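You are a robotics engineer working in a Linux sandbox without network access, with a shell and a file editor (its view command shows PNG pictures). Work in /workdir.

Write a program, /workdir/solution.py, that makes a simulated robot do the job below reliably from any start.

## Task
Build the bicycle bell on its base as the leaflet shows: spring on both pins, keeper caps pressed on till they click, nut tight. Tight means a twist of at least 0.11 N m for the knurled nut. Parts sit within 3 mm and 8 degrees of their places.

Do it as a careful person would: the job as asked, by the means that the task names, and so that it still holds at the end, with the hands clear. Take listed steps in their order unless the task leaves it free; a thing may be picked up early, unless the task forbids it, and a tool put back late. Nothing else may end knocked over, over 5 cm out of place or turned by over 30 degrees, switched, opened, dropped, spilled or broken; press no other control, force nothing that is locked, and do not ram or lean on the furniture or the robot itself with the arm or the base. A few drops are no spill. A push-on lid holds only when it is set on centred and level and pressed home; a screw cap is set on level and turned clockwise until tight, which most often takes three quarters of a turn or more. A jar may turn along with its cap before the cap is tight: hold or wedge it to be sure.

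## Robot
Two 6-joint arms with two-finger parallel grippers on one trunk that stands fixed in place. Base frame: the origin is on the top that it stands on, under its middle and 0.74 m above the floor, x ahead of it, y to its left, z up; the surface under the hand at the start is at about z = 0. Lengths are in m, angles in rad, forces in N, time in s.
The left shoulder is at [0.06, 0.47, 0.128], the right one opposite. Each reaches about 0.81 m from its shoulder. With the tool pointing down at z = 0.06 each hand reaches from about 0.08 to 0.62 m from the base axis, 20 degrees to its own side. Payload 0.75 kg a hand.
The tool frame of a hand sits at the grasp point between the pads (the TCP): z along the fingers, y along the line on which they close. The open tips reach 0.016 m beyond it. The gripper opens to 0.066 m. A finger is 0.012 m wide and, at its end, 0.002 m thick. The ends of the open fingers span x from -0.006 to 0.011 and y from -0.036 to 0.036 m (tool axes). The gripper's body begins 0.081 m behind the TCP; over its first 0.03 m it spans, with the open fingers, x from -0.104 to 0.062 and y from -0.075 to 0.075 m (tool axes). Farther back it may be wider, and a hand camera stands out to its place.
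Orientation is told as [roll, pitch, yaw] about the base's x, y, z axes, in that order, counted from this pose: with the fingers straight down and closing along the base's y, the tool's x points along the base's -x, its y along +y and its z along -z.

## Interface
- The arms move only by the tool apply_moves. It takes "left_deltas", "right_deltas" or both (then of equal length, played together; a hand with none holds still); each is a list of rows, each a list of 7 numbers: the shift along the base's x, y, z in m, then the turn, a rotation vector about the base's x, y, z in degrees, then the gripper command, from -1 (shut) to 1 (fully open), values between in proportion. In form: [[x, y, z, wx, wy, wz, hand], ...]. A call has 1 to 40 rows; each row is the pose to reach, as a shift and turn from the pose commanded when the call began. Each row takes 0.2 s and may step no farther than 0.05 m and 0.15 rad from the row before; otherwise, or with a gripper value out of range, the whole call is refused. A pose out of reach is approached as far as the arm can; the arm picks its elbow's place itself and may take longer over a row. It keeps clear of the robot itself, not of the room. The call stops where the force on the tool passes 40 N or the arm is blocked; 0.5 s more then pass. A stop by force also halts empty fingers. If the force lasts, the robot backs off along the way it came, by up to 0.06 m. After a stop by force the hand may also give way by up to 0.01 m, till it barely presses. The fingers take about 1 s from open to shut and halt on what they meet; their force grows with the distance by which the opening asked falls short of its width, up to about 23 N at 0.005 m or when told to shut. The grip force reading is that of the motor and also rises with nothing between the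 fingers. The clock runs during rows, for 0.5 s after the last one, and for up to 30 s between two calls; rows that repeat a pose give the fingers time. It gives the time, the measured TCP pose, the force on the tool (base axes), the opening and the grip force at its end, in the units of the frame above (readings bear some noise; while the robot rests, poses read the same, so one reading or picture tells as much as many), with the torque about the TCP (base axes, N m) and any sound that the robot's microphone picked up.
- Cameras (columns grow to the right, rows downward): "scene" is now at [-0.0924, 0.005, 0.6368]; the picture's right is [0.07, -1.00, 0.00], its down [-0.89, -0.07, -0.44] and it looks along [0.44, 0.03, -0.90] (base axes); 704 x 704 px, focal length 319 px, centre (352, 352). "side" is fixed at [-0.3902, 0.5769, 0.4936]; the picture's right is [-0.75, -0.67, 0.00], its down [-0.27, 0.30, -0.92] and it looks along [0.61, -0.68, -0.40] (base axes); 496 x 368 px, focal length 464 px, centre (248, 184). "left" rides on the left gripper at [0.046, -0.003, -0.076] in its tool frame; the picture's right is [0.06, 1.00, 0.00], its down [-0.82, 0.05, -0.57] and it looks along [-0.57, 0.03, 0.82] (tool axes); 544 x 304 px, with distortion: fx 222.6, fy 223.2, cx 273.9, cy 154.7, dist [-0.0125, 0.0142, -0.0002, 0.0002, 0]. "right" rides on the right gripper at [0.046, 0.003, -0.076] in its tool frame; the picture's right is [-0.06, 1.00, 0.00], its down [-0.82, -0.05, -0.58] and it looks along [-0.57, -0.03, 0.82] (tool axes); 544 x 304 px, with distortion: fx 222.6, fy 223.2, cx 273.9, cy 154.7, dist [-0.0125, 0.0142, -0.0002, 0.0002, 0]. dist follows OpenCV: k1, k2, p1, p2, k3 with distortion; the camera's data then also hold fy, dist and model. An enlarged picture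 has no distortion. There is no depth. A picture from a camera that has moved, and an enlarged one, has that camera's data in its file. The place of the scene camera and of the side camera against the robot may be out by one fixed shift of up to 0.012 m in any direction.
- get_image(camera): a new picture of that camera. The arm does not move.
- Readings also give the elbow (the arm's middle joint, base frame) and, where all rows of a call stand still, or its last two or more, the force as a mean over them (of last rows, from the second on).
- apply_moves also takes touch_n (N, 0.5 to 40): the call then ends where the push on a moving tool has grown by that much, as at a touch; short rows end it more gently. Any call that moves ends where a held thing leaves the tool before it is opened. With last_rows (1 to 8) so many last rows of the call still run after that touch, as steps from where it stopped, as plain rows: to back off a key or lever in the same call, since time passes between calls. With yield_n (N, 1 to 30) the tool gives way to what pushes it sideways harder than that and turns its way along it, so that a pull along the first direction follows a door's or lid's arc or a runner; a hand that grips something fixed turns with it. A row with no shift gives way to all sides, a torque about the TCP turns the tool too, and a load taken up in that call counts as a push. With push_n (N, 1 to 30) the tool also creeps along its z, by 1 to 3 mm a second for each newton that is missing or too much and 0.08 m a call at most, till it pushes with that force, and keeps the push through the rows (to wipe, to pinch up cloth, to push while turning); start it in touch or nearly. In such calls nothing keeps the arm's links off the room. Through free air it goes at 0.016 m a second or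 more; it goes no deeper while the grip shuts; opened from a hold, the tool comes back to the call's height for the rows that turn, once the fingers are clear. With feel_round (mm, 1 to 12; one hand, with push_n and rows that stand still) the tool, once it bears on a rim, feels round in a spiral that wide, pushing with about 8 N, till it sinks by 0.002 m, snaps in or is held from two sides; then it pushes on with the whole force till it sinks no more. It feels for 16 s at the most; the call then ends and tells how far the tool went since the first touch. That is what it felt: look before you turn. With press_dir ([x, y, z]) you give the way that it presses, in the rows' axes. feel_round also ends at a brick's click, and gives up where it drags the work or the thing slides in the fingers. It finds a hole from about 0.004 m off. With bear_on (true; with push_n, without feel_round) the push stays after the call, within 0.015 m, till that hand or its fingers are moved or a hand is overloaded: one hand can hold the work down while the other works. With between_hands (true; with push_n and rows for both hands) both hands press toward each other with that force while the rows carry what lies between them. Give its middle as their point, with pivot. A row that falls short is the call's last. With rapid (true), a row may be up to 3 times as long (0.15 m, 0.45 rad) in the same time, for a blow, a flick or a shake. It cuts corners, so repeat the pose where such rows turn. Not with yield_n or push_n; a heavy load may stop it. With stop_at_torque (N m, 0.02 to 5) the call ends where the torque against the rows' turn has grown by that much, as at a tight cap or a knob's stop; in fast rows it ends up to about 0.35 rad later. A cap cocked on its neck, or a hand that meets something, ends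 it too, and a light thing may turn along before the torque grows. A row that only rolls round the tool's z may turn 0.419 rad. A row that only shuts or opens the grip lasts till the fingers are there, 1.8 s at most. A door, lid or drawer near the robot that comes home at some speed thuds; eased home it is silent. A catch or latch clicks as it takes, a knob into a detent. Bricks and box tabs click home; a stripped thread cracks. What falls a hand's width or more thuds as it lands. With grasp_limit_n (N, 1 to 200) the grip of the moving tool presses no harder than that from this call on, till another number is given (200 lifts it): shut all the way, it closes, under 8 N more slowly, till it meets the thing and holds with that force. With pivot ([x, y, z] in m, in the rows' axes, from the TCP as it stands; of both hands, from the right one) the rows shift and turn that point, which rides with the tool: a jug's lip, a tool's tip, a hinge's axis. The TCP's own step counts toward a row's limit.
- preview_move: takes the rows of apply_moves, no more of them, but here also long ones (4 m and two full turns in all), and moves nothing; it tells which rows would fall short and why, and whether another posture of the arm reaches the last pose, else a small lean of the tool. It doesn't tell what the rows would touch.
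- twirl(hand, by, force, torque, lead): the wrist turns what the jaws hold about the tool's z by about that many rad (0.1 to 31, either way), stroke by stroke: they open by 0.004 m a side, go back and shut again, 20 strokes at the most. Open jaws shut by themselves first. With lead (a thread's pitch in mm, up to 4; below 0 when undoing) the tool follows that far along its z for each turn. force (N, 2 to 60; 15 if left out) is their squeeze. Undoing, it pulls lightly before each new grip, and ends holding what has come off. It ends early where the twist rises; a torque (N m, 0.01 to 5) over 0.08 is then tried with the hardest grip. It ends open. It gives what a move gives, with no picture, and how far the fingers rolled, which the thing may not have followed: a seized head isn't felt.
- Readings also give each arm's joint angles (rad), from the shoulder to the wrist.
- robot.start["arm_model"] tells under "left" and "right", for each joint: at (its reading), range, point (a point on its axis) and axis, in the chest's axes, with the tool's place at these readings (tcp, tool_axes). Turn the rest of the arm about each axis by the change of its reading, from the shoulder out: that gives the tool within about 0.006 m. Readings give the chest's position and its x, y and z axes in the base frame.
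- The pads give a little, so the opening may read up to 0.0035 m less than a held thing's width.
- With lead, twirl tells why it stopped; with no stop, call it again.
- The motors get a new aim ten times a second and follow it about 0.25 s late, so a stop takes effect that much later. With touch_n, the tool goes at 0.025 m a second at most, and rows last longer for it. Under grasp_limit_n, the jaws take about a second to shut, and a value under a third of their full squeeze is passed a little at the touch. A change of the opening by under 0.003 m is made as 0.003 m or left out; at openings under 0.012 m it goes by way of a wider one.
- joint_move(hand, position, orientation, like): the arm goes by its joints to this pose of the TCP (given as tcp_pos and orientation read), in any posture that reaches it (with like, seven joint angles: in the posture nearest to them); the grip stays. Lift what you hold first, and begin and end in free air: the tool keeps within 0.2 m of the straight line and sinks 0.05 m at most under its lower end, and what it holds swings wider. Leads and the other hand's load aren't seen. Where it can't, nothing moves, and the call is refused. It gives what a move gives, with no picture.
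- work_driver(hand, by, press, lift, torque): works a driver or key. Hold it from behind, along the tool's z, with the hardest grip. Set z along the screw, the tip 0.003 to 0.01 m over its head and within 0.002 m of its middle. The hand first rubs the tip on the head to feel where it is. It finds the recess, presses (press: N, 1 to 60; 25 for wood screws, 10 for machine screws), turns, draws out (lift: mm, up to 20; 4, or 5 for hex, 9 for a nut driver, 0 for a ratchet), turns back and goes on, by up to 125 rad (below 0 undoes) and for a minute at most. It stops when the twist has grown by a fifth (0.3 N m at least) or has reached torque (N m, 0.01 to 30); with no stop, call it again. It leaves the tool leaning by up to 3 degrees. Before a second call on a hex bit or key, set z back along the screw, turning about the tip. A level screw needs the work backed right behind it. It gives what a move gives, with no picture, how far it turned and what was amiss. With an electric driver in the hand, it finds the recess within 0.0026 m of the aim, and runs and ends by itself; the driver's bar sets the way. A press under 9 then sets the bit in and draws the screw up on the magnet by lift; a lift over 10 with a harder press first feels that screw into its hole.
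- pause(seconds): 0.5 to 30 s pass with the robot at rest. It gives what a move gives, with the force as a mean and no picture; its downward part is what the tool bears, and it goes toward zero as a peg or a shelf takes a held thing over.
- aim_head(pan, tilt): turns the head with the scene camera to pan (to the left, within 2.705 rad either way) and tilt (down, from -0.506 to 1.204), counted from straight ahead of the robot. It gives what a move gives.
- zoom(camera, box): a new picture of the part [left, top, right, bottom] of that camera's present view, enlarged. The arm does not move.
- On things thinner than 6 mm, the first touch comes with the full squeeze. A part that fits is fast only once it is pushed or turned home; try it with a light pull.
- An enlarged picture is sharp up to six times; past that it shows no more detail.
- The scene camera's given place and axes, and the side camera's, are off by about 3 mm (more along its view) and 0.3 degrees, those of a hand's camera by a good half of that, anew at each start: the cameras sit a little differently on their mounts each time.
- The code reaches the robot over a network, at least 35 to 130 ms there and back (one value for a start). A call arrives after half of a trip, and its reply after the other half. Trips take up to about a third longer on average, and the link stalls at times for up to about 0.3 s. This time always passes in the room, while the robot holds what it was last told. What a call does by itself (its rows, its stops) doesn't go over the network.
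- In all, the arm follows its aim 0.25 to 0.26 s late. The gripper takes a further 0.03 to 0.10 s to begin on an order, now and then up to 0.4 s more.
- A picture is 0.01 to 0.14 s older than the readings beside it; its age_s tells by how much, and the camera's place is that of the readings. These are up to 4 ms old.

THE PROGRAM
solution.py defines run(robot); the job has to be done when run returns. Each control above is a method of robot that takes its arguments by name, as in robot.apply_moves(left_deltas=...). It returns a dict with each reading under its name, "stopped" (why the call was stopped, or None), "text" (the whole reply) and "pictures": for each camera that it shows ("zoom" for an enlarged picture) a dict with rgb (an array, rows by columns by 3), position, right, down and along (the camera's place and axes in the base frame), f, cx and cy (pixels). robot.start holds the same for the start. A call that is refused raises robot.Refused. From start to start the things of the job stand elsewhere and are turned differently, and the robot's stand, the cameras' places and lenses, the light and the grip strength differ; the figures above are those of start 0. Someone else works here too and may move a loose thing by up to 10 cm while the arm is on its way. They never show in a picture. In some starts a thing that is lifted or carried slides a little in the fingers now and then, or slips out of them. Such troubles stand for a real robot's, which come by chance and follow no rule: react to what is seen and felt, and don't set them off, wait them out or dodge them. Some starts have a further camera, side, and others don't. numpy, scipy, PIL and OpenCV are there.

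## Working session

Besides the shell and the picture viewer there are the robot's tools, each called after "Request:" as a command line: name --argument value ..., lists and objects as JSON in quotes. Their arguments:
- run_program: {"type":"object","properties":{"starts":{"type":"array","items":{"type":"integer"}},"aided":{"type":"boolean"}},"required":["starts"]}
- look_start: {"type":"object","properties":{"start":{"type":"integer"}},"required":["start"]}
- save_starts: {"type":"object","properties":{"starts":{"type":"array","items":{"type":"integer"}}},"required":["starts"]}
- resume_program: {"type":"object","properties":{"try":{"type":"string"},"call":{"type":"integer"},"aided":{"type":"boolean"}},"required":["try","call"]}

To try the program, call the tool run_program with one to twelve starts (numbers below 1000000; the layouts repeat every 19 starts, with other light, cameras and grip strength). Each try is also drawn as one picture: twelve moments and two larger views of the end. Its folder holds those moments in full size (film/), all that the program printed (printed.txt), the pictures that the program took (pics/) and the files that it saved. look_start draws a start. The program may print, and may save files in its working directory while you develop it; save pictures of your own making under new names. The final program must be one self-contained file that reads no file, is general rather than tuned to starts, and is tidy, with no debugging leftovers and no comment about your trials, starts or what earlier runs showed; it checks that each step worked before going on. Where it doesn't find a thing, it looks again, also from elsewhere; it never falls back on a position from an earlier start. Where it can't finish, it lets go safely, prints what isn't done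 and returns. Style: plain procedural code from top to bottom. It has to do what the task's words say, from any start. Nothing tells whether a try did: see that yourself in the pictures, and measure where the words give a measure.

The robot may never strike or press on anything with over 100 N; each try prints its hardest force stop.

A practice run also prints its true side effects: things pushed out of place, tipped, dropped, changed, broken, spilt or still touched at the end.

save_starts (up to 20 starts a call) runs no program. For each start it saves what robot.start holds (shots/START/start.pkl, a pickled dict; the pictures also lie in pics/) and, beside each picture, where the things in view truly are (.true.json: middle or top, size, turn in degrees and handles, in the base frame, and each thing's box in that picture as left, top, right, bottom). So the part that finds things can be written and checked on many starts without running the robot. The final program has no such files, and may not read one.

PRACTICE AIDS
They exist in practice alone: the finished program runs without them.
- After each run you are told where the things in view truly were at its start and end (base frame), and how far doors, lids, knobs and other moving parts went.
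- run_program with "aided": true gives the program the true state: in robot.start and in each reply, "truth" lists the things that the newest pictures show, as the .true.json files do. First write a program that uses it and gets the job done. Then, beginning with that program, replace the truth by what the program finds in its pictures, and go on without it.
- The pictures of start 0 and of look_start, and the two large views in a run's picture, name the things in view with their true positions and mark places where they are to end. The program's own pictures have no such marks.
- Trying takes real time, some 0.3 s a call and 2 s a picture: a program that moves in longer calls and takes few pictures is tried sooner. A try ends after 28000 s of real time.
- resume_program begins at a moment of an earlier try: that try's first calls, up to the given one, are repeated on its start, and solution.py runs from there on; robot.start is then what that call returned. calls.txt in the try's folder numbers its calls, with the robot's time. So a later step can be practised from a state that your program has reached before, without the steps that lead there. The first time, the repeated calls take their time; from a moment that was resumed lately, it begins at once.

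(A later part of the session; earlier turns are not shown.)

```bash
cd /workdir; cat src/50_clear.py; cat dev/base.py
```

```text
# ---------------------------------------------------------------- keeping clear

# Boxes in the grip frame around the rail, the hand's camera, the motor with its bracket, and the wrist.
BODY = np.array([[[-26, -77, -114], [23, 77, -86]], [[-43, -14, -114], [61, 14, -86]],
                 [[-116, -27, -154], [30, 27, -106]], [[-42, -38, -230], [36, 38, -114]]]) * MM
BODY_CORNERS = np.array([corner for low, high in BODY for corner in itertools.product(*zip(low, high))])
ARM_RADIUS = 0.05
MAST_FOOT = 0.053


def robot_shape(hands):
    """The mast and the arms' feet."""
    shape = new_shape(20)
    add_lathe(shape, 0, 0, [(MAST_FOOT / MM, 0), (MAST_FOOT / MM, 40)])
    add_prism(shape, box(-27, 29, -26, 26), 40, 85)
    add_solid(shape, np.r_[round_points(2, 0, 15, 85, 12), round_points(-118, 0, 15, 460, 12)])
    for hand in hands:
        x, y = hand["shoulder"][:2] / MM
        add_lathe(shape, x, y, [(118, 0), (118, 20), (90, 20), (90, 160)])
        add_prism(shape, box(x - 220, x, y - 75, y + 75), 0, 80)
    return finish(shape)


def obstacles(placed):
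    """Joins shapes, given with their frames, to one set of surface points and one of solids."""
    points, planes = [], []
    for shape, frame in placed:
        for solid in shape["solids"]:
            points.append(carry(frame, solid["skin"]))
            normals = solid["planes"][:, :3] @ frame[:3, :3].T
            planes.append(np.c_[normals, solid["planes"][:, 3] - normals @ frame[:3, 3]])
    starts = np.cumsum([0] + [len(item) for item in planes[:-1]])
    return dict(points=np.concatenate(points), planes=np.concatenate(planes), starts=starts)


def room_for(blocks, points):
    """For each point, its distance from the nearest solid or from the table, rather too small than too large."""
    beyond = points @ blocks["planes"][:, :3].T + blocks["planes"][:, 3]
    return np.minimum(np.maximum.reduceat(beyond, blocks["starts"], axis=1).min(1), points[:, 2])


def clearance(blocks, frame, opening):
    """The room around the fingers, and the room around the rest of the hand, at a grip frame."""
    local = carry(inverse(frame), blocks["points"])
    local = np.r_[local[np.linalg.norm(local + 0.1 * UP, axis=1) < 0.2], [[0, 0, 1]]]
    x, y, back = local[:, 0], np.abs(local[:, 1]) - opening / 2, -local[:, 2]
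    near, far, outer = (np.interp(back, [-0.01, 0.04, 0.056], np.array(sizes) * MM)
                        for sizes in ([2.8, 13.3, 24], [1.2, 19.7, 31], [-2.4, 18.6, 27]))
    finger = np.maximum.reduce([-back, back - 0.09, 0.1 * back - y, 0.92 * (y - outer), 0.98 * (x - near), 0.94 * (-x - far)])
    body = np.linalg.norm(np.maximum(BODY[:, :1] - local, local - BODY[:, 1:]).clip(0), axis=2)
    tips = np.r_[finger_corners(opening, -1, 0), finger_corners(opening, 1, 0)] * MM
    room = room_for(blocks, carry(frame, np.r_[tips, BODY_CORNERS]))
    return min(finger.min(), room[:8].min()), min(body.min(), room[8:].min())


def arm_clearance(blocks, hand, angles):
    _, elbow, wrist = arm_pose(hand, angles)
    return room_for(blocks, np.linspace(wrist, elbow, 6)).min() - ARM_RADIUS


def within_limits(hand, angles):
    return np.clip(angles, hand["limits"][:, 0] + 0.07, hand["limits"][:, 1] - 0.07)


def moved(hand, angles, shift):
    """The posture with the tool shifted, and drawn in as far as the reach asks."""
    frame = shifted(arm_pose(hand, angles)[0], shift)
    while arm_angles(hand, frame)[2] < 0.6 and norm(frame[:2, 3] - hand["shoulder"][:2]) > 0.1:
        frame[:2, 3] -= 0.01 * unit(frame[:2, 3] - hand["shoulder"][:2])
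    return within_limits(hand, arm_angles(hand, frame, angles[4]))


def along_route(stops, step):
    """Postures along straight lines between the stops, at most step (rad) apart, and closer near both ends."""
    marks = np.r_[0, np.cumsum(np.abs(np.diff(stops, axis=0)).max(1) + 1e-6)]
    shares = np.linspace(0, 1, int(1.5 * marks[-1] / step) + 3)
    shares = shares * shares * (3 - 2 * shares)
    return np.array([np.interp(shares * marks[-1], marks, column) for column in np.transpose(stops)]).T


def travel_room(blocks, hand, angles):
    frame = arm_pose(hand, angles)[0] @ pose(hand["tips"])
    room = min(*clearance(blocks, frame, hand["opening"]), arm_clearance(blocks, hand, angles))
    if hand["held"]:
        load = np.concatenate([solid["corners"][::3] for solid in hand["held"]["shape"]["solids"]])
        room = min(room, room_for(blocks, carry(frame @ hand["hold"], load)).min())
    return room


def cheapest(options, finish_cost, bound=math.inf):
    """The best of (cost, choice) options once finish_cost(choice) has added the rest of each cost."""
    best = bound, None
    for cost, choice in sorted(options, key=lambda item: item[0]):
        if cost >= best[0]:
            break
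        rest, result = finish_cost(choice)
        if cost + rest < best[0]:
            best = cost + rest, result
    return best if best[1] is not None else (math.inf, None)


def length_of(first, second):
    return np.abs((second - first) * [1, 1, 1, 0.5, 0.5, 0.35]).max()


def danger(blocks, hand, angles):
    """How bad a posture is on the way: near to something or, with a load, needlessly high."""
    lofty = max(0, arm_pose(hand, angles)[0][2, 3] - 0.17) if hand["held"] else 0
    return math.exp((0.032 - travel_room(blocks, hand, angles)) / 0.007) + 20 * lofty


def risk(blocks, hand, first, second, step=0.04):
    """The length of the way between two postures, with each bit counted the more, the nearer it comes to something."""
    length = length_of(first, second)
    postures = np.linspace(first, second, int(length / step) + 2)
    return length * (1 + np.mean([danger(blocks, hand, angles) for angles in (postures[1:] + postures[:-1]) / 2]))


def ways_out(blocks, hand, angles):
    """The best few postures in the open that lie straight up or back from this one, each with its risk."""
    frame, found = arm_pose(hand, angles)[0], []
    back, inward = -frame[:3, 2], unit((hand["shoulder"] - frame[:3, 3]) * [1, 1, 0])
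    ways = [UP] + ([back, back + UP] if back[2] < 0.98 else [])
    if travel_room(blocks, hand, angles) < 0.025:
        ways += [UP + 0.6 * turn(UP * angle) @ inward for angle in np.arange(4) * np.pi / 2]
    for way in ways:
        for distance in (0.02, 0.05, 0.1, 0.17):
            end = moved(hand, angles, distance * unit(way))
            cost = risk(blocks, hand, angles, end, 0.025)
            found.append((cost + 0.2 * danger(blocks, hand, end), cost, end))
    return [item[1:] for item in sorted(found, key=lambda item: item[0])[:3]]


def plan_route(blocks, hand, start, goal):
    """The stops of the least risky way between two postures."""
    def finish_cost(stops):
        legs = list(zip(stops, stops[1:]))
        return sum(risk(blocks, hand, *leg) - length_of(*leg) for leg in legs), [start, *stops, goal]

    options = []
    for (out_cost, first), (in_cost, last) in itertools.product(ways_out(blocks, hand, start), ways_out(blocks, hand, goal)):
        middle = (first + last) / 2
        level = UP * max(0, arm_pose(hand, last)[0][2, 3] - arm_pose(hand, first)[0][2, 3])
        for stops in ([first, last], [first, moved(hand, first, level), last], [first, moved(hand, middle, 0.08 * UP), last],
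                      [first, moved(hand, first, 0.12 * UP), moved(hand, last, 0.12 * UP), last]):
            options.append((out_cost + in_cost + sum(map(length_of, stops, stops[1:])) + 0.1 * len(stops), stops))
    return cheapest(options, finish_cost)[1]


def travel(blocks, hand, frame):
    """Takes the fingertips to a frame in free air."""
    route = plan_route(blocks, hand, angles_now(hand, hand["read"]), within_limits(hand, arm_angles(hand, as_read(hand, frame))))
    trace_route(blocks, hand, route)
    hand["retreat"] = None
    commands, reach = [], norm(hand["read"][:2, 3] - hand["shoulder"][:2])
    postures = along_route(route, 0.12)
    for share, angles in zip(np.linspace(0, 1, len(postures)), postures):
        tool = arm_pose(hand, angles)[0]
        sag = 0.085 * (norm(tool[:2, 3] - hand["shoulder"][:2]) - reach)
        lead = hand["lead"] * (1 - share * np.array([1, 1, 0, 1, 1, 1])) + [0, 0, sag, 0, 0, 0]
        commands.append(nudged(tool, lead))
    hand["lead"], hand["play"] = lead, np.zeros(3)
    # Where the wrist is nearly straight, a tool pose does not tell which way it is to bend on.
    straight = np.minimum(np.abs(postures[:-1, 4]), np.abs(postures[1:, 4])) < 0.2
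    for near, group in itertools.groupby(zip(straight, commands[1:], postures[1:]), key=lambda item: item[0]):
        if near:
            for _, command, angles in group:
                by_joints(hand, pose(command[:3, 3], arm_pose(hand, angles)[0][:3, :3]), angles)
        else:
            rows = [command for _, command, _ in group]
            send(hand, rows + rows[-1:])
    hand["retreat"] = hand["read"][:3, 3]


def park(blocks, hand):
    if not hand["parked"]:
        travel(blocks, hand, pose([*hand["shoulder"][:2] + [0.2, 0], 0.23], DOWN))
        hand["parked"] = True
import sys,glob,pickle,json,time
sys.path.insert(0,'/workdir/dev')
from mont import mont
for _f in sorted(glob.glob('/workdir/src/*.py')): exec(compile(open(_f).read(),_f,'exec'))
np.set_printoptions(precision=3,suppress=True,linewidth=170)
def overlay(view,items,covers=(),k=2,crop=None):
    im=cv2.resize(view['rgb'],None,fx=k,fy=k,interpolation=cv2.INTER_CUBIC)
    for j,(shape,frame) in enumerate(items):
        _,_,px,_=seen_edges(shape,frame,view,covers)
        for u,v in px: cv2.circle(im,(int(((u+.5)*k-.5)*16),int(((v+.5)*k-.5)*16)),12,[(0,255,0),(255,0,255),(0,255,255),(255,255,0)][j%4],-1,cv2.LINE_AA,4)
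    return im
def loadpic(f):
    c=json.load(open(f.replace('.png','.json'))); c={k:(np.array(v) if isinstance(v,list) else v) for k,v in c.items()}
    c['rgb']=cv2.imread(f)[...,::-1].copy(); return prepared(c)
DEBUG=None
def trace(*a):
    if DEBUG: print(*[np.round(x,2) if isinstance(x,(np.ndarray,float)) else x for x in a],file=DEBUG,flush=True)
VIEWS=[0]
def trace_view(name,view,items,covers=()):
    if DEBUG:
        import os; os.makedirs('v',exist_ok=True); VIEWS[0]+=1; trace('  [v%d %s]'%(VIEWS[0],name))
        cv2.imwrite('v/%03d_%s.jpg'%(VIEWS[0],name),overlay(view,items,covers,k=2 if view['rgb'].shape[1]<600 else 1)[...,::-1],[1,88])
        pickle.dump(dict(view={k:view[k] for k in('f','cx','cy','frame','camera')},rgb=cv2.imencode('.png',view['rgb'])[1],frames=[f for _,f in items],covers=[(len(c[0]['points']),c[1],c[2]) for c in covers]),open('v/%03d.pkl'%VIEWS[0],'wb'))
def trace_reply(reply):
    if DEBUG:
        L=[l for l in reply.get('text','').split('\n') if not l.startswith(('left_','right_','clock','chest','head pan','left joints allow','right joints allow','stops so far')) and l.strip()]
        if L or reply.get('stopped'): trace('  REPLY',reply.get('stopped'),' | '.join(L)[:600])
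class Count:
    def __init__(s,r,n=0): s.r=r; s.start=r.start; s.Refused=r.Refused; s.n=n
    def __getattr__(s,n):
        def f(**k):
            s.n+=1; return getattr(s.r,n)(**k)
        return f
def checkpoint(w,label,extra=None):
    r=w['robot']; w['robot']=None
    for h in w['hands'].values(): h['robot']=None; h['reply']={k:v for k,v in h['reply'].items() if k!='pictures'}
    pickle.dump((w,extra),open('ck_%d.pkl'%r.n,'wb')); w['robot']=r
    for h in w['hands'].values(): h['robot']=r
    trace('#### checkpoint',r.n,label,'t=%.0f'%(time.time()-T0))
def restore(robot,run,n):
    w,extra=pickle.load(open(glob.glob('/workdir/runs/%s*/ck_%d.pkl'%(run,n))[0],'rb')); w['robot']=Count(robot,n); w.setdefault('troubled',False); w['fixed'][0]=(robot_shape(w['hands'].values()),np.eye(4))
    for h in w['hands'].values(): h['robot']=w['robot']; h.setdefault('retreat',None); h['at_bell']=h['at_bell'] if isinstance(h['at_bell'],tuple) else (h['lean'],h['at_bell'])
    for p,f in zip(w['parts'],parts_in_order()):
        for k in ('shape','drop','slack','band','floor','entry','width','squeeze','shallows'): p[k]=f[k]
        p['colour']=f['colour']; p.setdefault('pegged',bool(p['rest'])); p['rest']=f['rest']; F=[F for sh,F in w['fixed'] if f['rest'] and sh is w['boards'][f['rest'][0]]]; p.setdefault('peg',F[0]@pose(np.array(f['rest'][1:])*MM) if F else None)
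        p.setdefault('failed',[]); p.setdefault('doubt',.33); p.setdefault('fast',p['built'] and p['kind']=='cap')
    return w
T0=time.time()
DEG=np.array([1e3,1e3,1e3,57.3,57.3,57.3])
def trace_truth(w,part):
    if DEBUG and 'truth' in w['robot'].start:
        T=w['robot'].get_image(camera='scene').get('truth') or []; T+=w['robot'].get_image(camera=[h for h in w['hands'].values() if not h['parked']][0]['name']).get('truth') or []
        T={(t['name'],tuple(t['centre'])):t for t in T if np.hypot(*(np.array(t['centre'][:2])-w['bell'][:2,3]))<.06}
        trace('  TRUTH bell yaw %.1f'%yaw_of(w['bell']),'; '.join('%s %s z%s y%.0f t%.0f'%(t['name'].split()[-1],t['centre'][:2],t['foot_top_z'],t['yaw'],t['tilt']) for t in T.values()))
def trace_checkpoint(w,label):
    if DEBUG and not any(p['name']==label and p['built'] and (p['fast'] or p['kind'] not in('cap','nut')) for p in w['parts']): checkpoint(w,label)
_run=run
def dev_run(robot,resume=None,first=None):
    global DEBUG,new_world,prepare,make_way
    DEBUG=open('dbg.txt','w')
    if resume:
        w=restore(robot,*resume); new_world=lambda r:w; make_way=(lambda *a:True) if w['parts'][0]['built'] else make_way; prepare=lambda w:(first and first(w),True)[1]; _run(w['robot'])
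    else: _run(Count(robot))
    print('time %.0f'%(time.time()-T0))
def trace_route(blocks,hand,route):
    if DEBUG:
        R=[min(travel_room(blocks,hand,a) for a in np.linspace(p,q,int(length_of(p,q)/.04)+2)) for p,q in zip(route,route[1:])]
        trace('  travel',hand['name'],len(route),np.round(np.array(R)*1e3),np.round(np.array([travel_room(blocks,hand,route[0]),travel_room(blocks,hand,route[-1])])*1e3))
def trace_identify(world,part,view,spot,reach,frame,like):
    if not DEBUG: return
    T=[t for t in TRUTH.values() if t['name'].split()[-1]==part['kind']]; c=carry(frame,part['middle'])
    t=min(T,key=lambda t:norm(np.array(t['centre'][:2])-c[:2]),default=None)
    trace('  identify',part['name'],view['camera'],np.round(c*1e3),round(lean_of(frame)),like,*(['| true',np.round(np.array(t['centre'])*1e3),t['tilt']] if t else []))
    hand=world['hands'].get(view['camera'])
    pickle.dump(dict(n=VIEWS[0],part=part['name'],spot=spot,reach=reach,truth=T,like=like,frame=frame,bell=world['bell'],fixed=[(len(s['solids']),len(s['points']),F) for s,F in world['fixed']],
        parts=[{k:p[k] for k in('frame','built','rest','pegged')} for p in world['parts']],table=world['lenses'][view['camera']]['table'],finger=hand and (hand['opening'],grip_frame(hand))),open('v/id_%03d.pkl'%VIEWS[0],'wb'))
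TRUTH={}
CHAOS=dict(p=0,arm=None,left=0,rng=None,world=None,done={})
def _count_getattr(s,n):
    def f(**k):
        s.n+=1; C=CHAOS; w=C['world']; drop=False
        if n=='apply_moves' and C['p'] and w:
            key=[q for q in k if q.endswith('_deltas')][0]; h=w['hands'][key[:-7]]
            if h['held'] is None: C['arm']=None
            elif C['arm'] is None and len(k[key])>8:
                C['arm']=h['held']['name']; C['left']=-1
                if C['rng'].random()<C['p'] and not C['done'].get(C['arm']) and C['arm'] in C['kinds']: C['left']=0 if C['rng'].random()<.6 else int(C['rng'].integers(1,16))
            if C['arm'] and C['left']>=0:
                if C['left']==0:
                    R=k[key]; i=int(C['rng'].integers(0,len(R))); R=(R+[R[-1]]*3)[:min(40,i+4)]; g=min(1,2*(h['opening']+.012)/.066-1)
                    k[key]=[r[:6]+[g if j>=i else r[6]] for j,r in enumerate(R)]; drop=True; C['done'][C['arm']]=1
                C['left']-=1
        r=getattr(s.r,n)(**k)
        if drop:
            s.n+=1; r=dict(s.r.apply_moves(**{key:[[0]*6+[-1]]*3})); r['stopped']='CHAOS the held thing left the tool'; trace('CHAOS drop',C['arm'],r[key[:-7]+'_tcp_pos'])
        T=r.get('truth') or []
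        for name in {t['name'] for t in T}:
            new=[t for t in T if t['name']==name]
            if len(new)>1 or name.split()[-1] not in('ring','cap'):
                for q in [q for q in TRUTH if q[0]==name]: del TRUTH[q]
            for t in new: TRUTH[name,tuple(t['centre'])]=t
        return r
    return f
Count.__getattr__=_count_getattr
def chaos_run(robot,p,kinds=None,tries=7):
    global new_world,persist
    _nw,_ps=new_world,persist
    def new_world(r):
        CHAOS['world']=_nw(r); return CHAOS['world']
    def persist(world,what,n,step,*a):
        ok=_ps(world,what,min(n,tries),step,*a)
        if not ok and step is fit_on:
            trace('GIVEUP',what); print('GIVEUP',what); a[0]['frame']=None
            return what not in('lever','rotor','dome')
        return ok
    CHAOS.update(p=p,kinds=kinds or [q['name'] for q in parts_in_order()],rng=np.random.default_rng(int(abs(robot.start['left_tcp_pos'][0])*1e4+abs(robot.start['right_tcp_pos'][2])*1e5)))
    dev_run(robot)
FEAT={}
```

```bash
cd /workdir; cat src/60_see.py
```

```text
# ---------------------------------------------------------------- finding things

WORK_AREA = np.array([[-0.06, -0.52], [0.56, 0.52]])
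LEVELS = [DISH_HEIGHT, BOARD_TOP, 6 * MM, 0.0]


def lens_of(picture, tool=np.eye(4)):
    """A camera's lens, and its place on the tool or in the room."""
    return dict(mount=inverse(tool) @ prepared(picture)["frame"], f=picture["f"], cx=picture["cx"], cy=picture["cy"],
                size=np.array(picture["rgb"].shape[1::-1]), table=None)


def zoom_on(world, camera, points=None, spare=0.0):
    """An enlarged picture of the points and so much (m) around them, or the whole picture."""
    lens, hand = world["lenses"][camera], world["hands"].get(camera)
    mend = true_tool(hand) @ inverse(hand["read"]) if hand else pose(world["shift"])
    frame, size = mend @ (hand["read"] if hand else np.eye(4)) @ lens["mount"], lens["size"]
    low, high = np.zeros(2), size
    if points is not None:
        pixels = project(dict(lens, frame=frame), points).reshape(-1, 2)
        extra = spare * lens["f"] / norm(np.reshape(points, (-1, 3)).mean(0) - frame[:3, 3])
        low, high = (pixels.min(0) - extra).clip(0, size), (pixels.max(0) + extra).clip(0, size)
        sides = np.maximum(high - low, size / 6)
        low = ((low + high - sides) / 2).clip(0, size - sides)
        high = low + sides
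    view = prepared(world["robot"].zoom(camera=camera, box=np.r_[low, high].round().astype(int).tolist())["pictures"]["zoom"])
    view.update(frame=mend @ view["frame"], camera=camera)
    return view


def ground(view, height=0.0):
    """Where each pixel's line of sight meets a level plane, and whether that is in the work area."""
    pixels = np.stack(np.meshgrid(*map(np.arange, view["rgb"].shape[1::-1])), -1)
    points = at_height(view, pixels, height)
    inside = ((points[..., :2] > WORK_AREA[0]) & (points[..., :2] < WORK_AREA[1])).all(-1)
    return points, inside & ((points - view["frame"][:3, 3]) @ view["frame"][:3, 2] > 0)


def silhouette(view, placed, grow=0.0):
    """Mask of the pixels that the shapes cover, grown by so much (m)."""
    mask = np.zeros(view["rgb"].shape[:2], np.uint8)
    for shape, frame in placed:
        for solid in shape["solids"]:
            points = carry(frame, solid["skin"] if solid["radius"] > 0.1 else solid["corners"])
            depths = carry(inverse(view["frame"]), points)[:, 2]
            if (depths > 0.02).sum() > 2:
                hull = cv2.convexHull(project(view, points[depths > 0.02]).clip(-9000, 9000).round().astype(np.int32))
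                cv2.fillConvexPoly(mask, hull, 1)
                cv2.polylines(mask, [hull], True, 1, int(2 * grow * view["f"] / depths[depths > 0.02].mean()) + 1)
    return mask > 0


def tones(view):
    """Logarithms of red over green, of blue over green, and of the brightness."""
    logs = np.log(view["smooth"] + 4.0)
    return np.dstack([logs[..., 0] - logs[..., 1], logs[..., 2] - logs[..., 1], np.log(view["smooth"].mean(2) + 4.0)])


def learn_table(world, view):
    """Notes the table's colour in this camera; all other colours are told against it."""
    shades = tones(view)
    bare = ground(view)[1] & ~silhouette(view, standing(world)) & (shades[..., 0] > 0.1) & (shades[..., 2] > 3.8)
    lens = world["lenses"][view["camera"]]
    if bare.mean() > 0.05 or lens["table"] is None:
        lens["table"] = np.median(shades[bare], axis=0) if bare.any() else world["lenses"]["scene"]["table"]


def colour_mask(world, view, colour):
    red, blue, light = np.moveaxis(tones(view) - world["lenses"][view["camera"]]["table"], -1, 0)
    if colour == "red":
        return red > 0.4
    if colour == "blue":
        return (red < -0.45) & (blue > 0.5)
    if colour == "gold":
        return (blue < -0.42) & (red < 0.3)
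    grey = (blue - red > 0.24) & (blue - red < 0.95) & (blue > 0.06)
    return grey & (light > -0.1) if colour == "white" else grey & (light < -0.45) if colour == "black" else grey


def blobs(mask, smoothing=0):
    """The pixels of each patch of the mask, largest first."""
    mask = mask.astype(np.uint8)
    if smoothing:
        mask = cv2.morphologyEx(mask, cv2.MORPH_OPEN, np.ones((smoothing, smoothing), np.uint8))
    _, labels, stats, _ = cv2.connectedComponentsWithStats(mask)
    order = [index for index in np.argsort(-stats[:, 4]) if index and stats[index, 4] > 5]
    return [np.argwhere(labels == index)[:, ::-1] for index in order[:30]]


def area_of(view, pixels):
    return len(pixels) * (norm(at_height(view, pixels.mean(0), 0.01) - view["frame"][:3, 3]) / view["f"]) ** 2


def standing(world, but=None):
    """All that is known to stand on the table, as shapes with their frames."""
    held = [hand["held"] for hand in world["hands"].values()] + [but]
    return world["fixed"] + [(part["shape"], part["frame"]) for part in world["parts"]
                             if part["frame"] is not None and not any(part is other for other in held)]


def find_leaflet(world, view):
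    points, inside = ground(view)
    for pixels in blobs(colour_mask(world, view, "white") & inside & (points[..., 0] > 0.15), 3)[:3]:
        hull = cv2.convexHull(at_height(view, pixels, 0)[:, :2].astype(np.float32))
        hull = cv2.approxPolyDP(hull, 0.008, True)[:, 0]
        feet = [(a, b) for a, b in zip(hull, np.roll(hull, 1, 0)) if 0.3 < norm(a - b) < 0.5]
        if feet:
            first, second = min(feet, key=lambda ends: norm(ends[0] + ends[1]))
            inward = np.cross(UP, [*(first - second), 0])
            inward *= np.sign(inward[:2] @ (first + second))
            return pose([*(first + second) / 2, 0], turn(UP * math.atan2(inward[1], inward[0])))
    return None


def find_stand(world, view):
    """The bell's frame, sought around each blue patch that may be the stand's block."""
    shape, best = stand_shape(), (None, 0.0)
    for pixels in blobs(colour_mask(world, view, "blue") & ground(view)[1] & ~silhouette(view, world["fixed"], 8 * MM), 3)[:3]:
        block = at_height(view, pixels.mean(0), 0.055)
        close = zoom_on(world, view["camera"], block, 0.115)
        guesses = [pose([*block[:2], DISH_HEIGHT]) @ spun(z=yaw) @ pose([-0.062, 0, 0]) for yaw in range(0, 360, 6)]
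        best = max(best, locate(shape, guesses, [close], spread(20, 8, 0.3, 4), 0.025)[:2], key=lambda item: item[1])
    trace('stand', best[1])
    return best[0] if best[1] > 0.35 else None


def flat_on_table(view, frame):
    """A board's frame, levelled and moved along the line of sight onto the table."""
    top = at_height(view, project(view, carry(frame, BOARD_TOP * UP)), BOARD_TOP)
    return pose(top - BOARD_TOP * UP, turn(UP * math.radians(yaw_of(frame))))


def find_board(world, view, shape, before):
    """A board's frame: where it was before, or else sought by the pattern of the things on it and checked by its edges."""
    if before is not None:
        close = zoom_on(world, view["camera"], before[:3, 3], 0.15)
        seen, match, _ = locate(shape, [before], [close], spread(10, 1, 0.2, 2), 0.015)
        if match > 0.28:
            return flat_on_table(view, seen)
    mask = colour_mask(world, view, "grey") | colour_mask(world, view, "red")
    patches = blobs(mask & ground(view)[1] & ~silhouette(view, world["fixed"], 2 * MM))
    spots = [at_height(view, pixels.mean(0), 0.025)[:2] for pixels in patches if 4e-5 < area_of(view, pixels) < 2e-3]
    guesses = []
    for first, second in itertools.permutations(spots, 2):
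        for a, b in itertools.combinations(shape["marks"], 2):
            if abs(norm(first - second) - norm(a - b)) < 0.01:
                axes = turn(UP * (math.atan2(*(first - second)[::-1]) - math.atan2(*(a - b)[::-1])))
                frame = pose([*(first + second - axes[:2, :2] @ (a + b)) / 2, 0], axes)
                misses = np.linalg.norm((shape["marks"] @ axes[:2, :2].T + frame[:2, 3])[:, None] - spots, axis=2).min(1)
                guesses.append((np.exp(-(misses / 0.012) ** 2).sum(), frame))
    best, tried = (None, 0.0), []
    for score, guess in sorted(guesses, key=lambda item: -item[0]):
        if score > 2.2 and len(tried) < 4 and all(norm(gap(guess, other)[:3]) > 0.02 for other in tried):
            tried.append(guess)
            close = zoom_on(world, view["camera"], guess[:3, 3], 0.15)
            guesses = [guess @ spun(z=yaw) for yaw in (-4, -2, 0, 2, 4)]
            fit = locate(shape, guesses, [close], spread(10, 1, 0.2, 2), 0.015)
            trace('board', score, fit[1])
            best = max(best, (fit[0], fit[1] * score / 4), key=lambda item: item[1])
    return flat_on_table(view, best[0]) if best[1] > 0.2 else None


def support_under(world, view, pixel):
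    """The height of the level surface that a line of sight meets first: the dish, a board, the plate or the table."""
    blocks = obstacles([item for item in world["fixed"][1:] if item[0] is not world["leaflet"]])
    for height in LEVELS[:-1]:
        if room_for(blocks, at_height(view, [pixel], height + 6 * MM) - 8 * MM * UP)[0] < 0:
            return height
    return 0.0


def lying_poses(part):
    """The turns in which a part may have come to rest, in one list for each side that it may lie on."""
    if part["kind"] == "dome":
        return [[np.eye(4)] + [spun(z=yaw) @ spun(x=18) for yaw in range(0, 360, 45)]]
    if part["period"] < 90:
        phases = [spun(z=yaw) for yaw in np.arange(0, max(1, part["period"] - 1), 4)]
        sideways = [[spun(z=quarter + yaw) @ spun(y=90) for yaw in range(0, 90, 18)] for quarter in range(0, 360, 90)]
        return [phases, [phase @ spun(y=180) for phase in phases], *sideways]
    rolls = dict(rotor=(0, 45, -45, 90, -90, 180), lever=(0, 180), spring=(0, 30, -30, 60, -60))[part["kind"]]
    sides = [spun(x=roll) for roll in rolls] + [spun(y=pitch) for pitch in (28, -28) if part["kind"] == "rotor"]
    return [[spun(z=yaw) @ side for yaw in range(0, part["period"], 12)] for side in sides]


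def finger_cover(hand):
    return fingers_shape(hand["opening"]), grip_frame(hand), 1.0 * MM


def covers_for(world, view, part):
    """What may hide a loose part in this view: the fingers before a hand's camera, the stand and what is built on it."""
    hand = world["hands"].get(view["camera"])
    built = [(other["shape"], other["frame"], 0.3 * MM) for other in world["parts"] if other["built"] and other is not part]
    return ([finger_cover(hand)] if hand else []) + [(world["stand"], world["bell"], 0.0)] + built


def unexplained(pixels, normals, known, scale):
    """For each edge point, whether no edge of a known thing runs there too. The scale is in pixels per m."""
    apart = pixels[:, None] - known[0]
    near = (np.abs((apart * known[1]).sum(2)) < 1.2 * MM * scale) & (np.linalg.norm(apart, axis=2) < 2.5 * MM * scale)
    return ~(near & (np.abs(normals @ known[1].T) > 0.9)).any(1)


def all_round(pixels, borne, scale):
    """The mean of how well the edge points are borne out, by length of edge, with the worst sides counted twice."""
    cells = np.unique(np.round(pixels / (1.2 * MM * scale)), axis=0, return_inverse=True)[1].ravel()
    weights = 1 / np.bincount(cells)[cells]
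    sides = (np.arctan2(*(pixels - np.average(pixels, 0, weights)).T) * 3 / np.pi + 3).astype(int)
    means = sorted(np.average(borne[sides == side], 0, weights[sides == side]) for side in set(sides))
    FEAT.update(mean=np.average(borne, 0, weights), low=np.mean(means[:2]), low3=np.mean(means[:3]), old=borne.mean())
    return 0.6 * np.average(borne, 0, weights) + 0.6 * np.mean(means[:2])


def likeness(world, view, part, frame, covers, known):
    """How well a fit is borne out: by edges that nothing else accounts for, by its colour, and by standing out."""
    placed, scale = [(part["shape"], frame)], view["f"] / norm((frame - view["frame"])[:3, 3])
    _, _, pixels, normals = seen_edges(part["shape"], frame, view, covers)
    seen = ~silhouette(view, [cover[:2] for cover in covers[:view["camera"] in world["hands"]]], MM)
    inside = silhouette(view, placed) & seen
    around = silhouette(view, placed, 4 * MM) & ~silhouette(view, placed, MM) & seen
    if min(inside.sum(), around.sum()) < 20 or len(pixels) < 12:
        return 0.0
    offsets, strengths = edge_peaks(view, pixels, normals, 4)
    borne = (strengths * np.exp(-0.5 * (offsets / 1.2) ** 2)).max(1)
    match = all_round(pixels, borne * (0.25 + 0.75 * unexplained(pixels, normals, known, scale)), scale)
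    match *= min(1, 0.35 + len(pixels) / len(seen_edges(part["shape"], frame, view, border=-2000)[0]))
    bore = part["shape"].get("bore")
    if bore and len(seen_edges(bore, frame, view, covers)[0]) > 20:
        match *= min(1.2, 0.5 + refine(bore, frame, [view], frame, spread(0.3, 0.3, 0.1, 0.1), covers, (1.5, 1.0))[1])
    if part["kind"] == "spring":
        match *= min(1, np.median(np.hypot(view["gx"], view["gy"]).sum(2)[inside]) / (6 * view["grain"]))
    if part["period"] > 90 and lean_of(frame) > 135:
        match *= 0.75
    shades, colour = tones(view), colour_mask(world, view, part["colour"])
    odd = np.linalg.norm((shades[inside] - np.median(shades[around], axis=0)) * [2, 2, 1], axis=1) > 0.3
    FEAT.update(odd=odd.mean(), col=colour[inside].mean(), ar=colour[around].mean())
    match *= min(1, 0.3 + 2 * odd.mean()) * min(1, (0.6 if part["colour"] == "grey" else 0.25) + 1.2 * colour[inside].mean())
    return match * (1 - 0.3 * colour[around].mean())


def settled(part, frame):
    """Of the frames in which a part looks the same: right side up and, if it is round, with its y level."""
    if part["kind"] in ("ring", "spring") and frame[2, 2] < 0:
        frame = frame @ pose(2 * part["middle"]) @ spun(x=180)
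    if part["kind"] in ("cap", "nut") and lean_of(frame) < 25:
        frame = pose(carry(frame, part["middle"]) - part["middle"])
    return frame if part["period"] else frame @ spun(z=math.degrees(math.atan2(frame[2, 1], frame[2, 0])))


def on_peg(part, frame):
    return part["peg"] is not None and norm((frame - part["peg"])[:3, 3] * [1, 1, 2]) < 7 * MM and lean_of(frame) < 15


def rested(world, part, frame, eye):
    """The frame, moved along the line of sight till the part lies on something. None if it can lie on nothing."""
    blocks, lowest = obstacles(world["fixed"]), carry(frame, part["corners"])[:, 2].min()
    if lowest > DISH_HEIGHT + 3 * MM and norm((frame - world["bell"])[:2, 3]) < 0.045:
        return frame
    ray = unit(carry(frame, part["middle"]) - eye)
    if part["peg"] is not None and lean_of(frame) < 15:
        result = shifted(frame, ray * (part["peg"] - frame)[2, 3] / ray[2])
        if on_peg(part, result):
            return result
    for level in sorted(LEVELS, key=lambda level: abs(level - lowest)):
        result = shifted(frame, ray * (level - lowest) / ray[2])
        x, y, z = carry(result, part["middle"])
        inner, under = room_for(blocks, np.array([[x, y, 0.3 * level + 0.7 * z], [x, y, level - 2 * MM]]))
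        if inner > 0 > under and abs(level - lowest) < 0.03:
            return result
    return None


def identify(world, part, camera, spot, reach):
    """Fits the part, in any way it may lie, to what shows near a spot. Gives its frame and the likeness."""
    view = zoom_on(world, camera, spot, part["radius"] + reach + 8 * MM)
    pixel, eye, covers, fits = project(view, spot), view["frame"][:3, 3], covers_for(world, view, part), []
    floor, depth = support_under(world, view, pixel), 12 if camera in world["hands"] else 4
    for turns in lying_poses(part):
        heights = [floor - carry(turned, part["corners"] - part["middle"])[:, 2].min() for turned in turns]
        guesses = [pose(at_height(view, pixel, height)) @ turned @ pose(-part["middle"]) for turned, height in zip(turns, heights)]
        fits += fits_near(part["shape"], guesses, [view], spread(15, depth, 10, 12), reach, covers, 3)
    if part["peg"] is not None and norm((carry(part["peg"], part["middle"]) - spot)[:2]) < reach + 0.015:
        fits += fits_near(part["shape"], [part["peg"]], [view], spread(15, depth / 3, 2, 8), 0.012, covers, 2)
    nearby = [item for item in standing(world, part)[1:] if norm((item[1][:3, 3] - spot)[:2]) < 0.2]
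    known = seen_edges(dict(pieces=[(world["stand"], world["bell"])] + nearby), np.eye(4), view)[2:]
    best = fits[0][0], 0.0
    for seen, match, _ in sorted(fits, key=lambda fit: -fit[1]):
        frame = rested(world, part, settled(part, seen), eye) if 1.5 * match > best[1] else None
        if frame is not None:
            # A fit that must be moved far along the line of sight is of the wrong size.
            stretch = norm(carry(frame, part["middle"]) - eye) / norm(carry(seen, part["middle"]) - eye)
            like = likeness(world, view, part, seen, covers, known) * math.exp(-((stretch - 1) / 0.12) ** 2)
            best = max(best, (frame, like), key=lambda item: item[1])
    trace_view('identify', view, [(part["shape"], best[0])], covers)
    trace_identify(world, part, view, spot, reach, *best)
    return best


def seek_in(world, part, view):
    """The best fit of a part among the patches of its colour that nothing known accounts for."""
    mask = colour_mask(world, view, part["colour"]) & ground(view, 0.01)[1]
    light = tones(view)[..., 2]
    for shape, frame in standing(world, part) + [cover[:2] for cover in covers_for(world, view, part)[:view["camera"] in world["hands"]]]:
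        for solid in shape["solids"]:
            region = silhouette(view, [(dict(solids=[solid]), frame)], (3 if part["colour"] == "grey" else 1) * MM + 0.05 * solid["radius"])
            if not solid.get("flat"):
                mask &= ~region
            elif part["colour"] == "grey" and shape is world["stand"] and region.any():
                mask &= ~region | (light > np.median(light[region]) + 0.35)
    best = None, 0.0
    patches = blobs(cv2.morphologyEx(mask.astype(np.uint8), cv2.MORPH_CLOSE, np.ones((3, 3), np.uint8)), 2)
    spots = [at_height(view, pixels.mean(0), support_under(world, view, pixels.mean(0)) + 0.01)
             for pixels in patches if 0.15 < area_of(view, pixels) / part["radius"] ** 2 < 5]
    blocks = obstacles(world["fixed"])
    for spot in [spot for spot in spots if room_for(blocks, spot[None])[0] > 3 * MM
                 and all(norm((spot - carry(decoy, part["middle"]))[:2]) > 0.015 for decoy, _ in part["decoys"])][:5]:
        fit = identify(world, part, view["camera"], spot, 0.004 + 0.5 * part["radius"])
        best = max(best, fit, key=lambda item: item[1])
    return best


def whole_table(world):
    return zoom_on(world, "scene", [[x, y, 0] for x in WORK_AREA[:, 0] for y in WORK_AREA[:, 1]])


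def table_views(world):
    """The work area in three overlapping pictures of the scene camera."""
    return [zoom_on(world, "scene", [[x, y + side, 0] for x in WORK_AREA[:, 0] for side in (-0.19, 0.19)])
            for y in (0, 0.32, -0.32)]
```

```bash
cd /workdir; cat src/70_plan.py
```

```text
# ---------------------------------------------------------------- choosing hands and grips

HOVER = 0.035
SHOVE = 0.035
TILTS = (0, 12, -12, 24, -24, 36, -36, 48, -48)


def part_of(world, name):
    return next(part for part in world["parts"] if part["name"] == name)


def seat_of(world, part):
    """The frame in which a part is to end."""
    if part["kind"] == "spring":
        first = carry(part["host"]["frame"], np.array([*PIN_ON_LEVER, 3.1]) * MM)
        second = carry(world["bell"], np.array([*SPRING_PIN, 3.1]) * MM)
        return pose([*(first + second)[:2] / 2, second[2]], turn(UP * math.atan2(*(second - first)[1::-1])))
    host = part["host"]["frame"] if part["host"] else world["bell"]
    return pose(carry(host, np.array(part["seat"]) * MM), turn(UP * math.radians(yaw_of(host))))


def hover_over(world, part):
    """How far above its seat a part is brought first: well over the post."""
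    return max(part["entry"] + 0.025, DISH_HEIGHT + POST_HEIGHT + 0.015 - seat_of(world, part)[2, 3])


def wide_opening(part):
    return part["width"] + 0.010


def release_opening(part):
    return max(part["width"] + 0.005, 0.0125)


def grip_on(part, yaw, tilt, shallow=0.0):
    """A grip frame in the part's frame. A tilted hand holds with the lower corners of its fingertips."""
    sine, cosine = abs(math.sin(math.radians(tilt))), abs(math.cos(math.radians(tilt)))
    aside = 2.5 * MM * np.clip(math.sin(math.radians(2 * tilt)) / 0.75, -1, 1)
    deepest = part["band"] - part["floor"] - shallow
    depth = np.clip((deepest - (4.92 * MM - abs(aside)) * sine) / max(cosine, 0.1), min(deepest, 1.2 * MM), deepest)
    return pose([0, 0, part["band"]]) @ spun(z=yaw) @ spun(y=tilt) @ pose(rotation=DOWN) @ pose([aside, 0, depth])


def grips_for(part, tilts=TILTS):
    """The ways of holding a part, each with its cost.

    The spring is held by its ends, since it would roll between fingers that close on its coil."""
    yaws = [90] if part["kind"] == "spring" else np.arange(0, max(1, part["period"] - 2), 15)
    return [((tilt / 35) ** 2 + 0.6 * shallow, grip_on(part, yaw, tilt, shallow * MM))
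            for tilt in tilts for yaw in yaws for shallow in part["shallows"]]


def alike_turns(part):
    return [spun(z=yaw) for yaw in np.arange(0, 359, part["period"] or (15 if part["pegged"] else 7.5))]


def reach_cost(hand, frame, rise):
    """The strain of working at a frame that is approached from so far above."""
    angles = arm_angles(hand, as_read(hand, frame))
    top = arm_angles(hand, as_read(hand, shifted(frame, rise * UP)), angles[4])
    if top[2] < 0.5 or abs(top[4]) < 0.25 or abs(top[3] - angles[3]) > 0.7 or (top != within_limits(hand, top)).any():
        return math.inf
    return strain(hand, angles)


def room_cost(blocks, hand, frame, opening, back, distance, flare=0.0):
    """The cost of the tightest place on the way to a frame. With flare, more room is wanted farther back."""
    cost = 0.0
    for step in np.linspace(3 * MM, distance, max(3, int(distance / 0.013) if flare else 0)):
        tips, body = clearance(blocks, shifted(frame, step * back), opening)
        if tips < 1.6 * MM or body < 6 * MM:
            return math.inf
        cost = max(cost, 400 * max(0, 4 * MM + flare * step - tips) + 50 * max(0, 0.03 - body))
    return cost if arm_clearance(blocks, hand, arm_angles(hand, as_read(hand, frame))) > 0 else math.inf


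def mast_cost(frame, opening):
    """The cost of fingers near the mast's foot, which the arm shuns by readings that may be a centimetre off."""
    corners = np.concatenate([finger_corners(opening, side, back) for side in (-1, 1) for back in (0, 15, 30, 45)])
    corners = carry(frame, corners * MM)
    return 700 * max(0, MAST_FOOT + 0.015 - np.linalg.norm(corners[corners[:, 2] < 0.045, :2], axis=1).min(initial=1))


def shows(world, hand, frame, spot):
    """Whether a spot on the table shows in the hand's camera when the fingertips are at this frame."""
    lens = world["lenses"][hand["name"]]
    eye = frame @ pose(-hand["tips"]) @ lens["mount"]
    pixel = project(dict(lens, frame=eye), spot)
    return ((pixel > 20) & (pixel < lens["size"] - 20)).all() and (
        spot[2] > DISH_HEIGHT or not hidden(world["stand"], world["bell"], eye[:3, 3], spot[None], 4 * MM)[0])


def approach(world, blocks, hand, frame, opening, slanted):
    """The cost and the way of coming to a frame on the table: from above, or else along the fingers."""
    if clearance(blocks, frame, opening)[0] > 0.1 * MM:
        ways = [(0.0, UP, HOVER), (0.5, -frame[:3, 2], 2 * HOVER)]
        for extra, back, distance in ways[:2 if slanted else 1]:
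            # The hand arrives some millimetres off its aim, so it starts from where there is room for that.
            while distance < 0.11 and min(clearance(blocks, shifted(frame, (distance + 0.02) * back), opening)) < 0.012:
                distance += 0.015
            if all(shows(world, hand, shifted(frame, step * back), frame[:3, 3] + 6 * MM * UP) for step in (0.01, distance + 0.02)):
                cost = room_cost(blocks, hand, frame, opening, back, distance, 0.05)
                if cost < math.inf:
                    return cost + extra + mast_cost(frame, opening), back, distance
    return math.inf, None, None


def plan_pick(world, blocks, hand, part, grip, bound=math.inf):
    """The cost of taking a part by this grip, and the way to do it. Ways that have failed cost more."""
    def finish_cost(choice):
        turned, opening = choice
        frame = part["frame"] @ turned @ grip
        if clearance(itself, frame, part["width"] + 2 * MM)[0] < 0:
            return math.inf, None
        cost, back, distance = approach(world, blocks, hand, frame, opening, not part["pegged"] or part["kind"] == "spring")
        return cost, dict(hand=hand, grip=turned @ grip, turned=turned, back=back, distance=distance, opening=opening)

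    itself = obstacles([(part["shape"], part["frame"])])
    options = []
    for turned in alike_turns(part):
        frame = part["frame"] @ turned @ grip
        if frame[2, 2] < -0.55:
            failures = sum(norm(gap(frame, other)[3:]) < 0.4 for name, other in part["failed"] if name == hand["name"])
            cost = reach_cost(hand, frame, HOVER) + 1.2 * failures
            options.append((cost, (turned, wide_opening(part))))
            if not part["pegged"]:
                options.append((cost + 0.9, (turned, release_opening(part))))
    return cheapest(options, finish_cost, bound)


def plan_seat(world, blocks, hand, part, grip, bound=math.inf):
    """The cost of seating a part that is held by this grip, and the turn in which to do it."""
    seat, rise, options = seat_of(world, part), hover_over(world, part), []
    for turned in alike_turns(part):
        frame = shifted(seat @ turned @ grip, part["entry"] * UP)
        options.append((reach_cost(hand, frame, rise - part["entry"]), turned))
    seat = shifted(seat, (part["drop"] - MM) * UP)
    return cheapest(options, lambda turned: (room_cost(blocks, hand, seat @ turned @ grip, release_opening(part), UP, rise), turned), bound)


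def plan_direct(world, part):
    """The best hand and grip for taking a part from where it lies straight to its seat."""
    around, others = obstacles(standing(world)), obstacles(standing(world, part))

    def finish_cost(choice):
        hand, grip = choice
        seat_cost, turned = plan_seat(world, others, hand, part, grip)
        pick_cost, plan = plan_pick(world, around, hand, part, grip) if seat_cost < math.inf else (math.inf, None)
        return seat_cost + pick_cost, plan and dict(plan, seat_turn=turned @ inverse(plan["turned"]))

    grips = grips_for(part, (0,) if part["kind"] == "nut" else TILTS)
    return cheapest([(cost, (hand, grip)) for hand in world["hands"].values() for cost, grip in grips], finish_cost, 9)


def plan_turning(world, part):
    """The best hand and grip for turning a part where it sits."""
    blocks = obstacles(standing(world))
    options = [(cost + 0.3 * hand["parked"], (hand, grip)) for hand in world["hands"].values() for cost, grip in grips_for(part)]
    return cheapest(options, lambda choice: plan_pick(world, blocks, choice[0], part, choice[1]))[1]


def plan_press(world, part):
    """A hand and a grip frame for pressing on a cap with the shut fingertips."""
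    top, blocks, options = carry(part["frame"], [0, 0, part["corners"][:, 2].max()]), obstacles(standing(world, part)), []
    for hand, yaw, lean in itertools.product(world["hands"].values(), range(0, 360, 15), (0, 7, 14, 20)):
        frame = pose(top, facing(hand, pose(top))) @ spun(y=-lean) @ spun(z=yaw) @ pose(rotation=DOWN)
        cost = (lean / 10) ** 2 + abs(math.cos(math.radians(yaw))) * lean / 10 + 0.3 * hand["parked"]
        options.append((cost + reach_cost(hand, frame, HOVER), (hand, frame)))
    return cheapest(options, lambda choice: (room_cost(blocks, *choice, 0.0, UP, HOVER), choice))[1]


def plan_screwing(world, nut):
    """The hand that stands best upright over the nut, and its grip frame above it."""
    options = []
    for hand in world["hands"].values():
        frame = pose(seat_of(world, nut)[:3, 3], facing(hand, world["bell"]) @ DOWN)
        options.append((reach_cost(hand, frame, HOVER) + 0.3 * hand["parked"], hand, shifted(frame, HOVER * UP)))
    return min(options, key=lambda option: option[0])[1:]


def free_spots(world, blocks, part):
    """Level places with room for a part, those first that both hands reach."""
    grid = np.array([[x, y, z] for x in np.arange(0.08, 0.46, 0.02) for y in np.arange(-0.3, 0.31, 0.02) for z in (0, BOARD_TOP)])
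    ring = round_points(0, 0, part["radius"] + 0.012, 0, 12)
    spots = []
    for spot in grid:
        solid_below = spot[2] == 0 or room_for(blocks, spot + ring - 3 * MM * UP).max() < 0
        higher = blocks["points"][(blocks["points"][:, 2] > spot[2] + MM) & (blocks["points"][:, 2] < 0.05)]
        if solid_below and room_for(blocks, spot[None] + 4 * MM * UP)[0] > 0 and (
                np.linalg.norm((higher - spot)[:, :2], axis=1).min() > part["radius"] + 0.015):
            far = max(norm((spot - hand["shoulder"])[:2]) for hand in world["hands"].values())
            room = room_for(blocks, spot + np.array([[0, 0, 0.07], [0, 0, 0.11]])).min()
            spots.append((20 * max(0, far - 0.53) + 15 * max(0, 0.07 - room) + 5 * max(0, 0.11 - norm((spot - world["bell"][:3, 3])[:2])), spot))
    chosen = []
    for cost, spot in sorted(spots, key=lambda item: item[0]):
        if len(chosen) < 5 and all(norm(spot - other) > 0.05 for _, other in chosen):
            chosen.append((cost, spot))
    return chosen


def plan_place(blocks, spots, hand, part, grip):
    """The cost and the frame of setting down a part held by this grip: upright, or from upside down on its side."""
    yaw, tilt = math.degrees(math.atan2(-grip[0, 1], grip[1, 1])), math.degrees(math.atan2(grip[2, 0], -grip[2, 2]))
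    options = []
    leans = (0,) if part["kind"] == "rotor" and abs(tilt) < 110 else (0, 10, 20, 30)
    for (spot_cost, spot), heading, rest in itertools.product(spots, range(0, 360, 20), leans):
        ending = -math.copysign(rest + (90 if abs(tilt) > 110 else 0), tilt)
        turned = spun(z=heading) @ spun(y=ending) @ spun(z=-yaw)
        corners = carry(turned, part["corners"] - part["middle"])
        place = pose(spot - corners[:, 2].min() * UP) @ turned @ pose(-part["middle"])
        options.append((spot_cost + (rest / 12) ** 2 + reach_cost(hand, place @ grip, HOVER), place))
    return cheapest(options, lambda place: (room_cost(blocks, hand, place @ grip, wide_opening(part), UP, HOVER), place))


def plan_relay(world, part):
    """The best way of taking a part to set it down where it can be taken better."""
    around, others = obstacles(standing(world)), obstacles(standing(world, part))
    spots = free_spots(world, others, part)
    tilts = (116, -116, 128, -128, 140, -140) if lean_of(part["frame"]) > 135 else range(-72, 73, 6)

    def finish_cost(choice):
        hand, grip = choice
        pick_cost, plan = plan_pick(world, around, hand, part, grip)
        return pick_cost + (plan_place(others, spots, hand, part, grip)[0] if plan else 0), plan

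    return cheapest([(0.3 * cost, (hand, grip)) for hand in world["hands"].values() for cost, grip in grips_for(part, tilts)], finish_cost)


def crowding(blocks, part, spot, level):
    """How much stands beside and above a part that lies at a spot."""
    beside = room_for(blocks, round_points(*spot, part["radius"] + 0.01, level + 4 * MM, 12))
    above = room_for(blocks, np.array([[*spot, z] for z in (0.06, 0.08, 0.11)]))
    return 0.3 * (beside < 0).sum() + 100 * max(0, 0.045 - above.min())


def plan_shove(world, part):
    """A hand, a grip frame and a shift with which the shut fingertips push a hemmed-in part into the open."""
    others, around = obstacles(standing(world, part)), obstacles(standing(world))
    skin, middle = obstacles([(part["shape"], part["frame"])])["points"], carry(part["frame"], part["middle"])
    level, options = skin[:, 2].min(), []
    slants = [(0, 0), *itertools.product((12, 24, 36, 48), range(-90, 91, 30))]
    for heading in range(0, 360, 15):
        way = spun(z=heading)[:3, 0]
        if min(room_for(others, skin[::4] + share * SHOVE * way + 2 * MM * UP).min() for share in (0.3, 0.6, 1)) < 0:
            continue
        end = (middle + SHOVE * way)[:2]
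        crowded = crowding(others, part, end, level)
        if crowded > 0.9 * crowding(others, part, middle[:2], level):
            continue
        far = min(norm(end - hand["shoulder"][:2]) for hand in world["hands"].values())
        start = middle - way * (((middle - skin[skin[:, 2] < level + 0.012]) @ way).max() + 9 * MM)
        for (lean, sway), yaw in itertools.product(slants, range(0, 360, 30)):
            axes = spun(z=heading + sway) @ spun(y=-lean) @ spun(z=yaw - sway) @ pose(rotation=DOWN)
            frame = shifted(axes, [*start[:2], level + 1.5 * MM + 5 * MM * abs(axes[2, 0])])
            cost = crowded + 40 * max(0, far - 0.52) + (lean / 40) ** 2 + 0.5 * (yaw % 90 > 0)
            options += [(cost, (hand, frame, SHOVE * way)) for hand in world["hands"].values()]

    def finish_cost(choice):
        hand, frame, shift = choice
        cost = 0.0
        for blocks, place in ((around, frame), (others, shifted(frame, shift))):
            cost += reach_cost(hand, place, HOVER) / 2 + mast_cost(place, 0.0)
            if cost < math.inf:
                cost += room_cost(blocks, hand, place, 0.0, -frame[:3, 2], 2 * HOVER)
        return cost, choice

    return cheapest(options, finish_cost)[1]


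def plan_lookout(world, hands, point, distance, side=None):
    """A hand and a grip frame from which its camera sees a point, if possible from a given side."""
    placed = standing(world)
    blocks, options = obstacles(placed), []
    for hand, yaw, tilt in itertools.product(hands, range(0, 360, 20), (0, 15, -15, 30, -30, 45, -45)):
        frame = pose(point) @ spun(z=yaw) @ spun(y=tilt) @ pose(rotation=DOWN) @ pose([0, 0, -distance])
        eye = carry(frame @ pose(-hand["tips"]), world["lenses"][hand["name"]]["mount"][:3, 3])
        slant = 0 if side is None else 3 * norm(unit(eye - point)[:2] - 0.45 * side[:2])
        options.append((reach_cost(hand, frame, 0.01) + (tilt / 35) ** 2 + slant + 0.3 * hand["parked"], (hand, frame, eye)))

    def finish_cost(choice):
        hand, frame, eye = choice
        room = travel_room(blocks, hand, arm_angles(hand, as_read(hand, frame)))
        blind = any(hidden(shape, place, eye, np.array([point + 0.06 * UP * (point[2] > 0.05)]), 4 * MM)[0] for shape, place in world["fixed"])
        return math.inf if room < 0.015 else 3 * blind + 60 * max(0, 0.035 - room), (hand, frame)

    return cheapest(options, finish_cost)[1]
```

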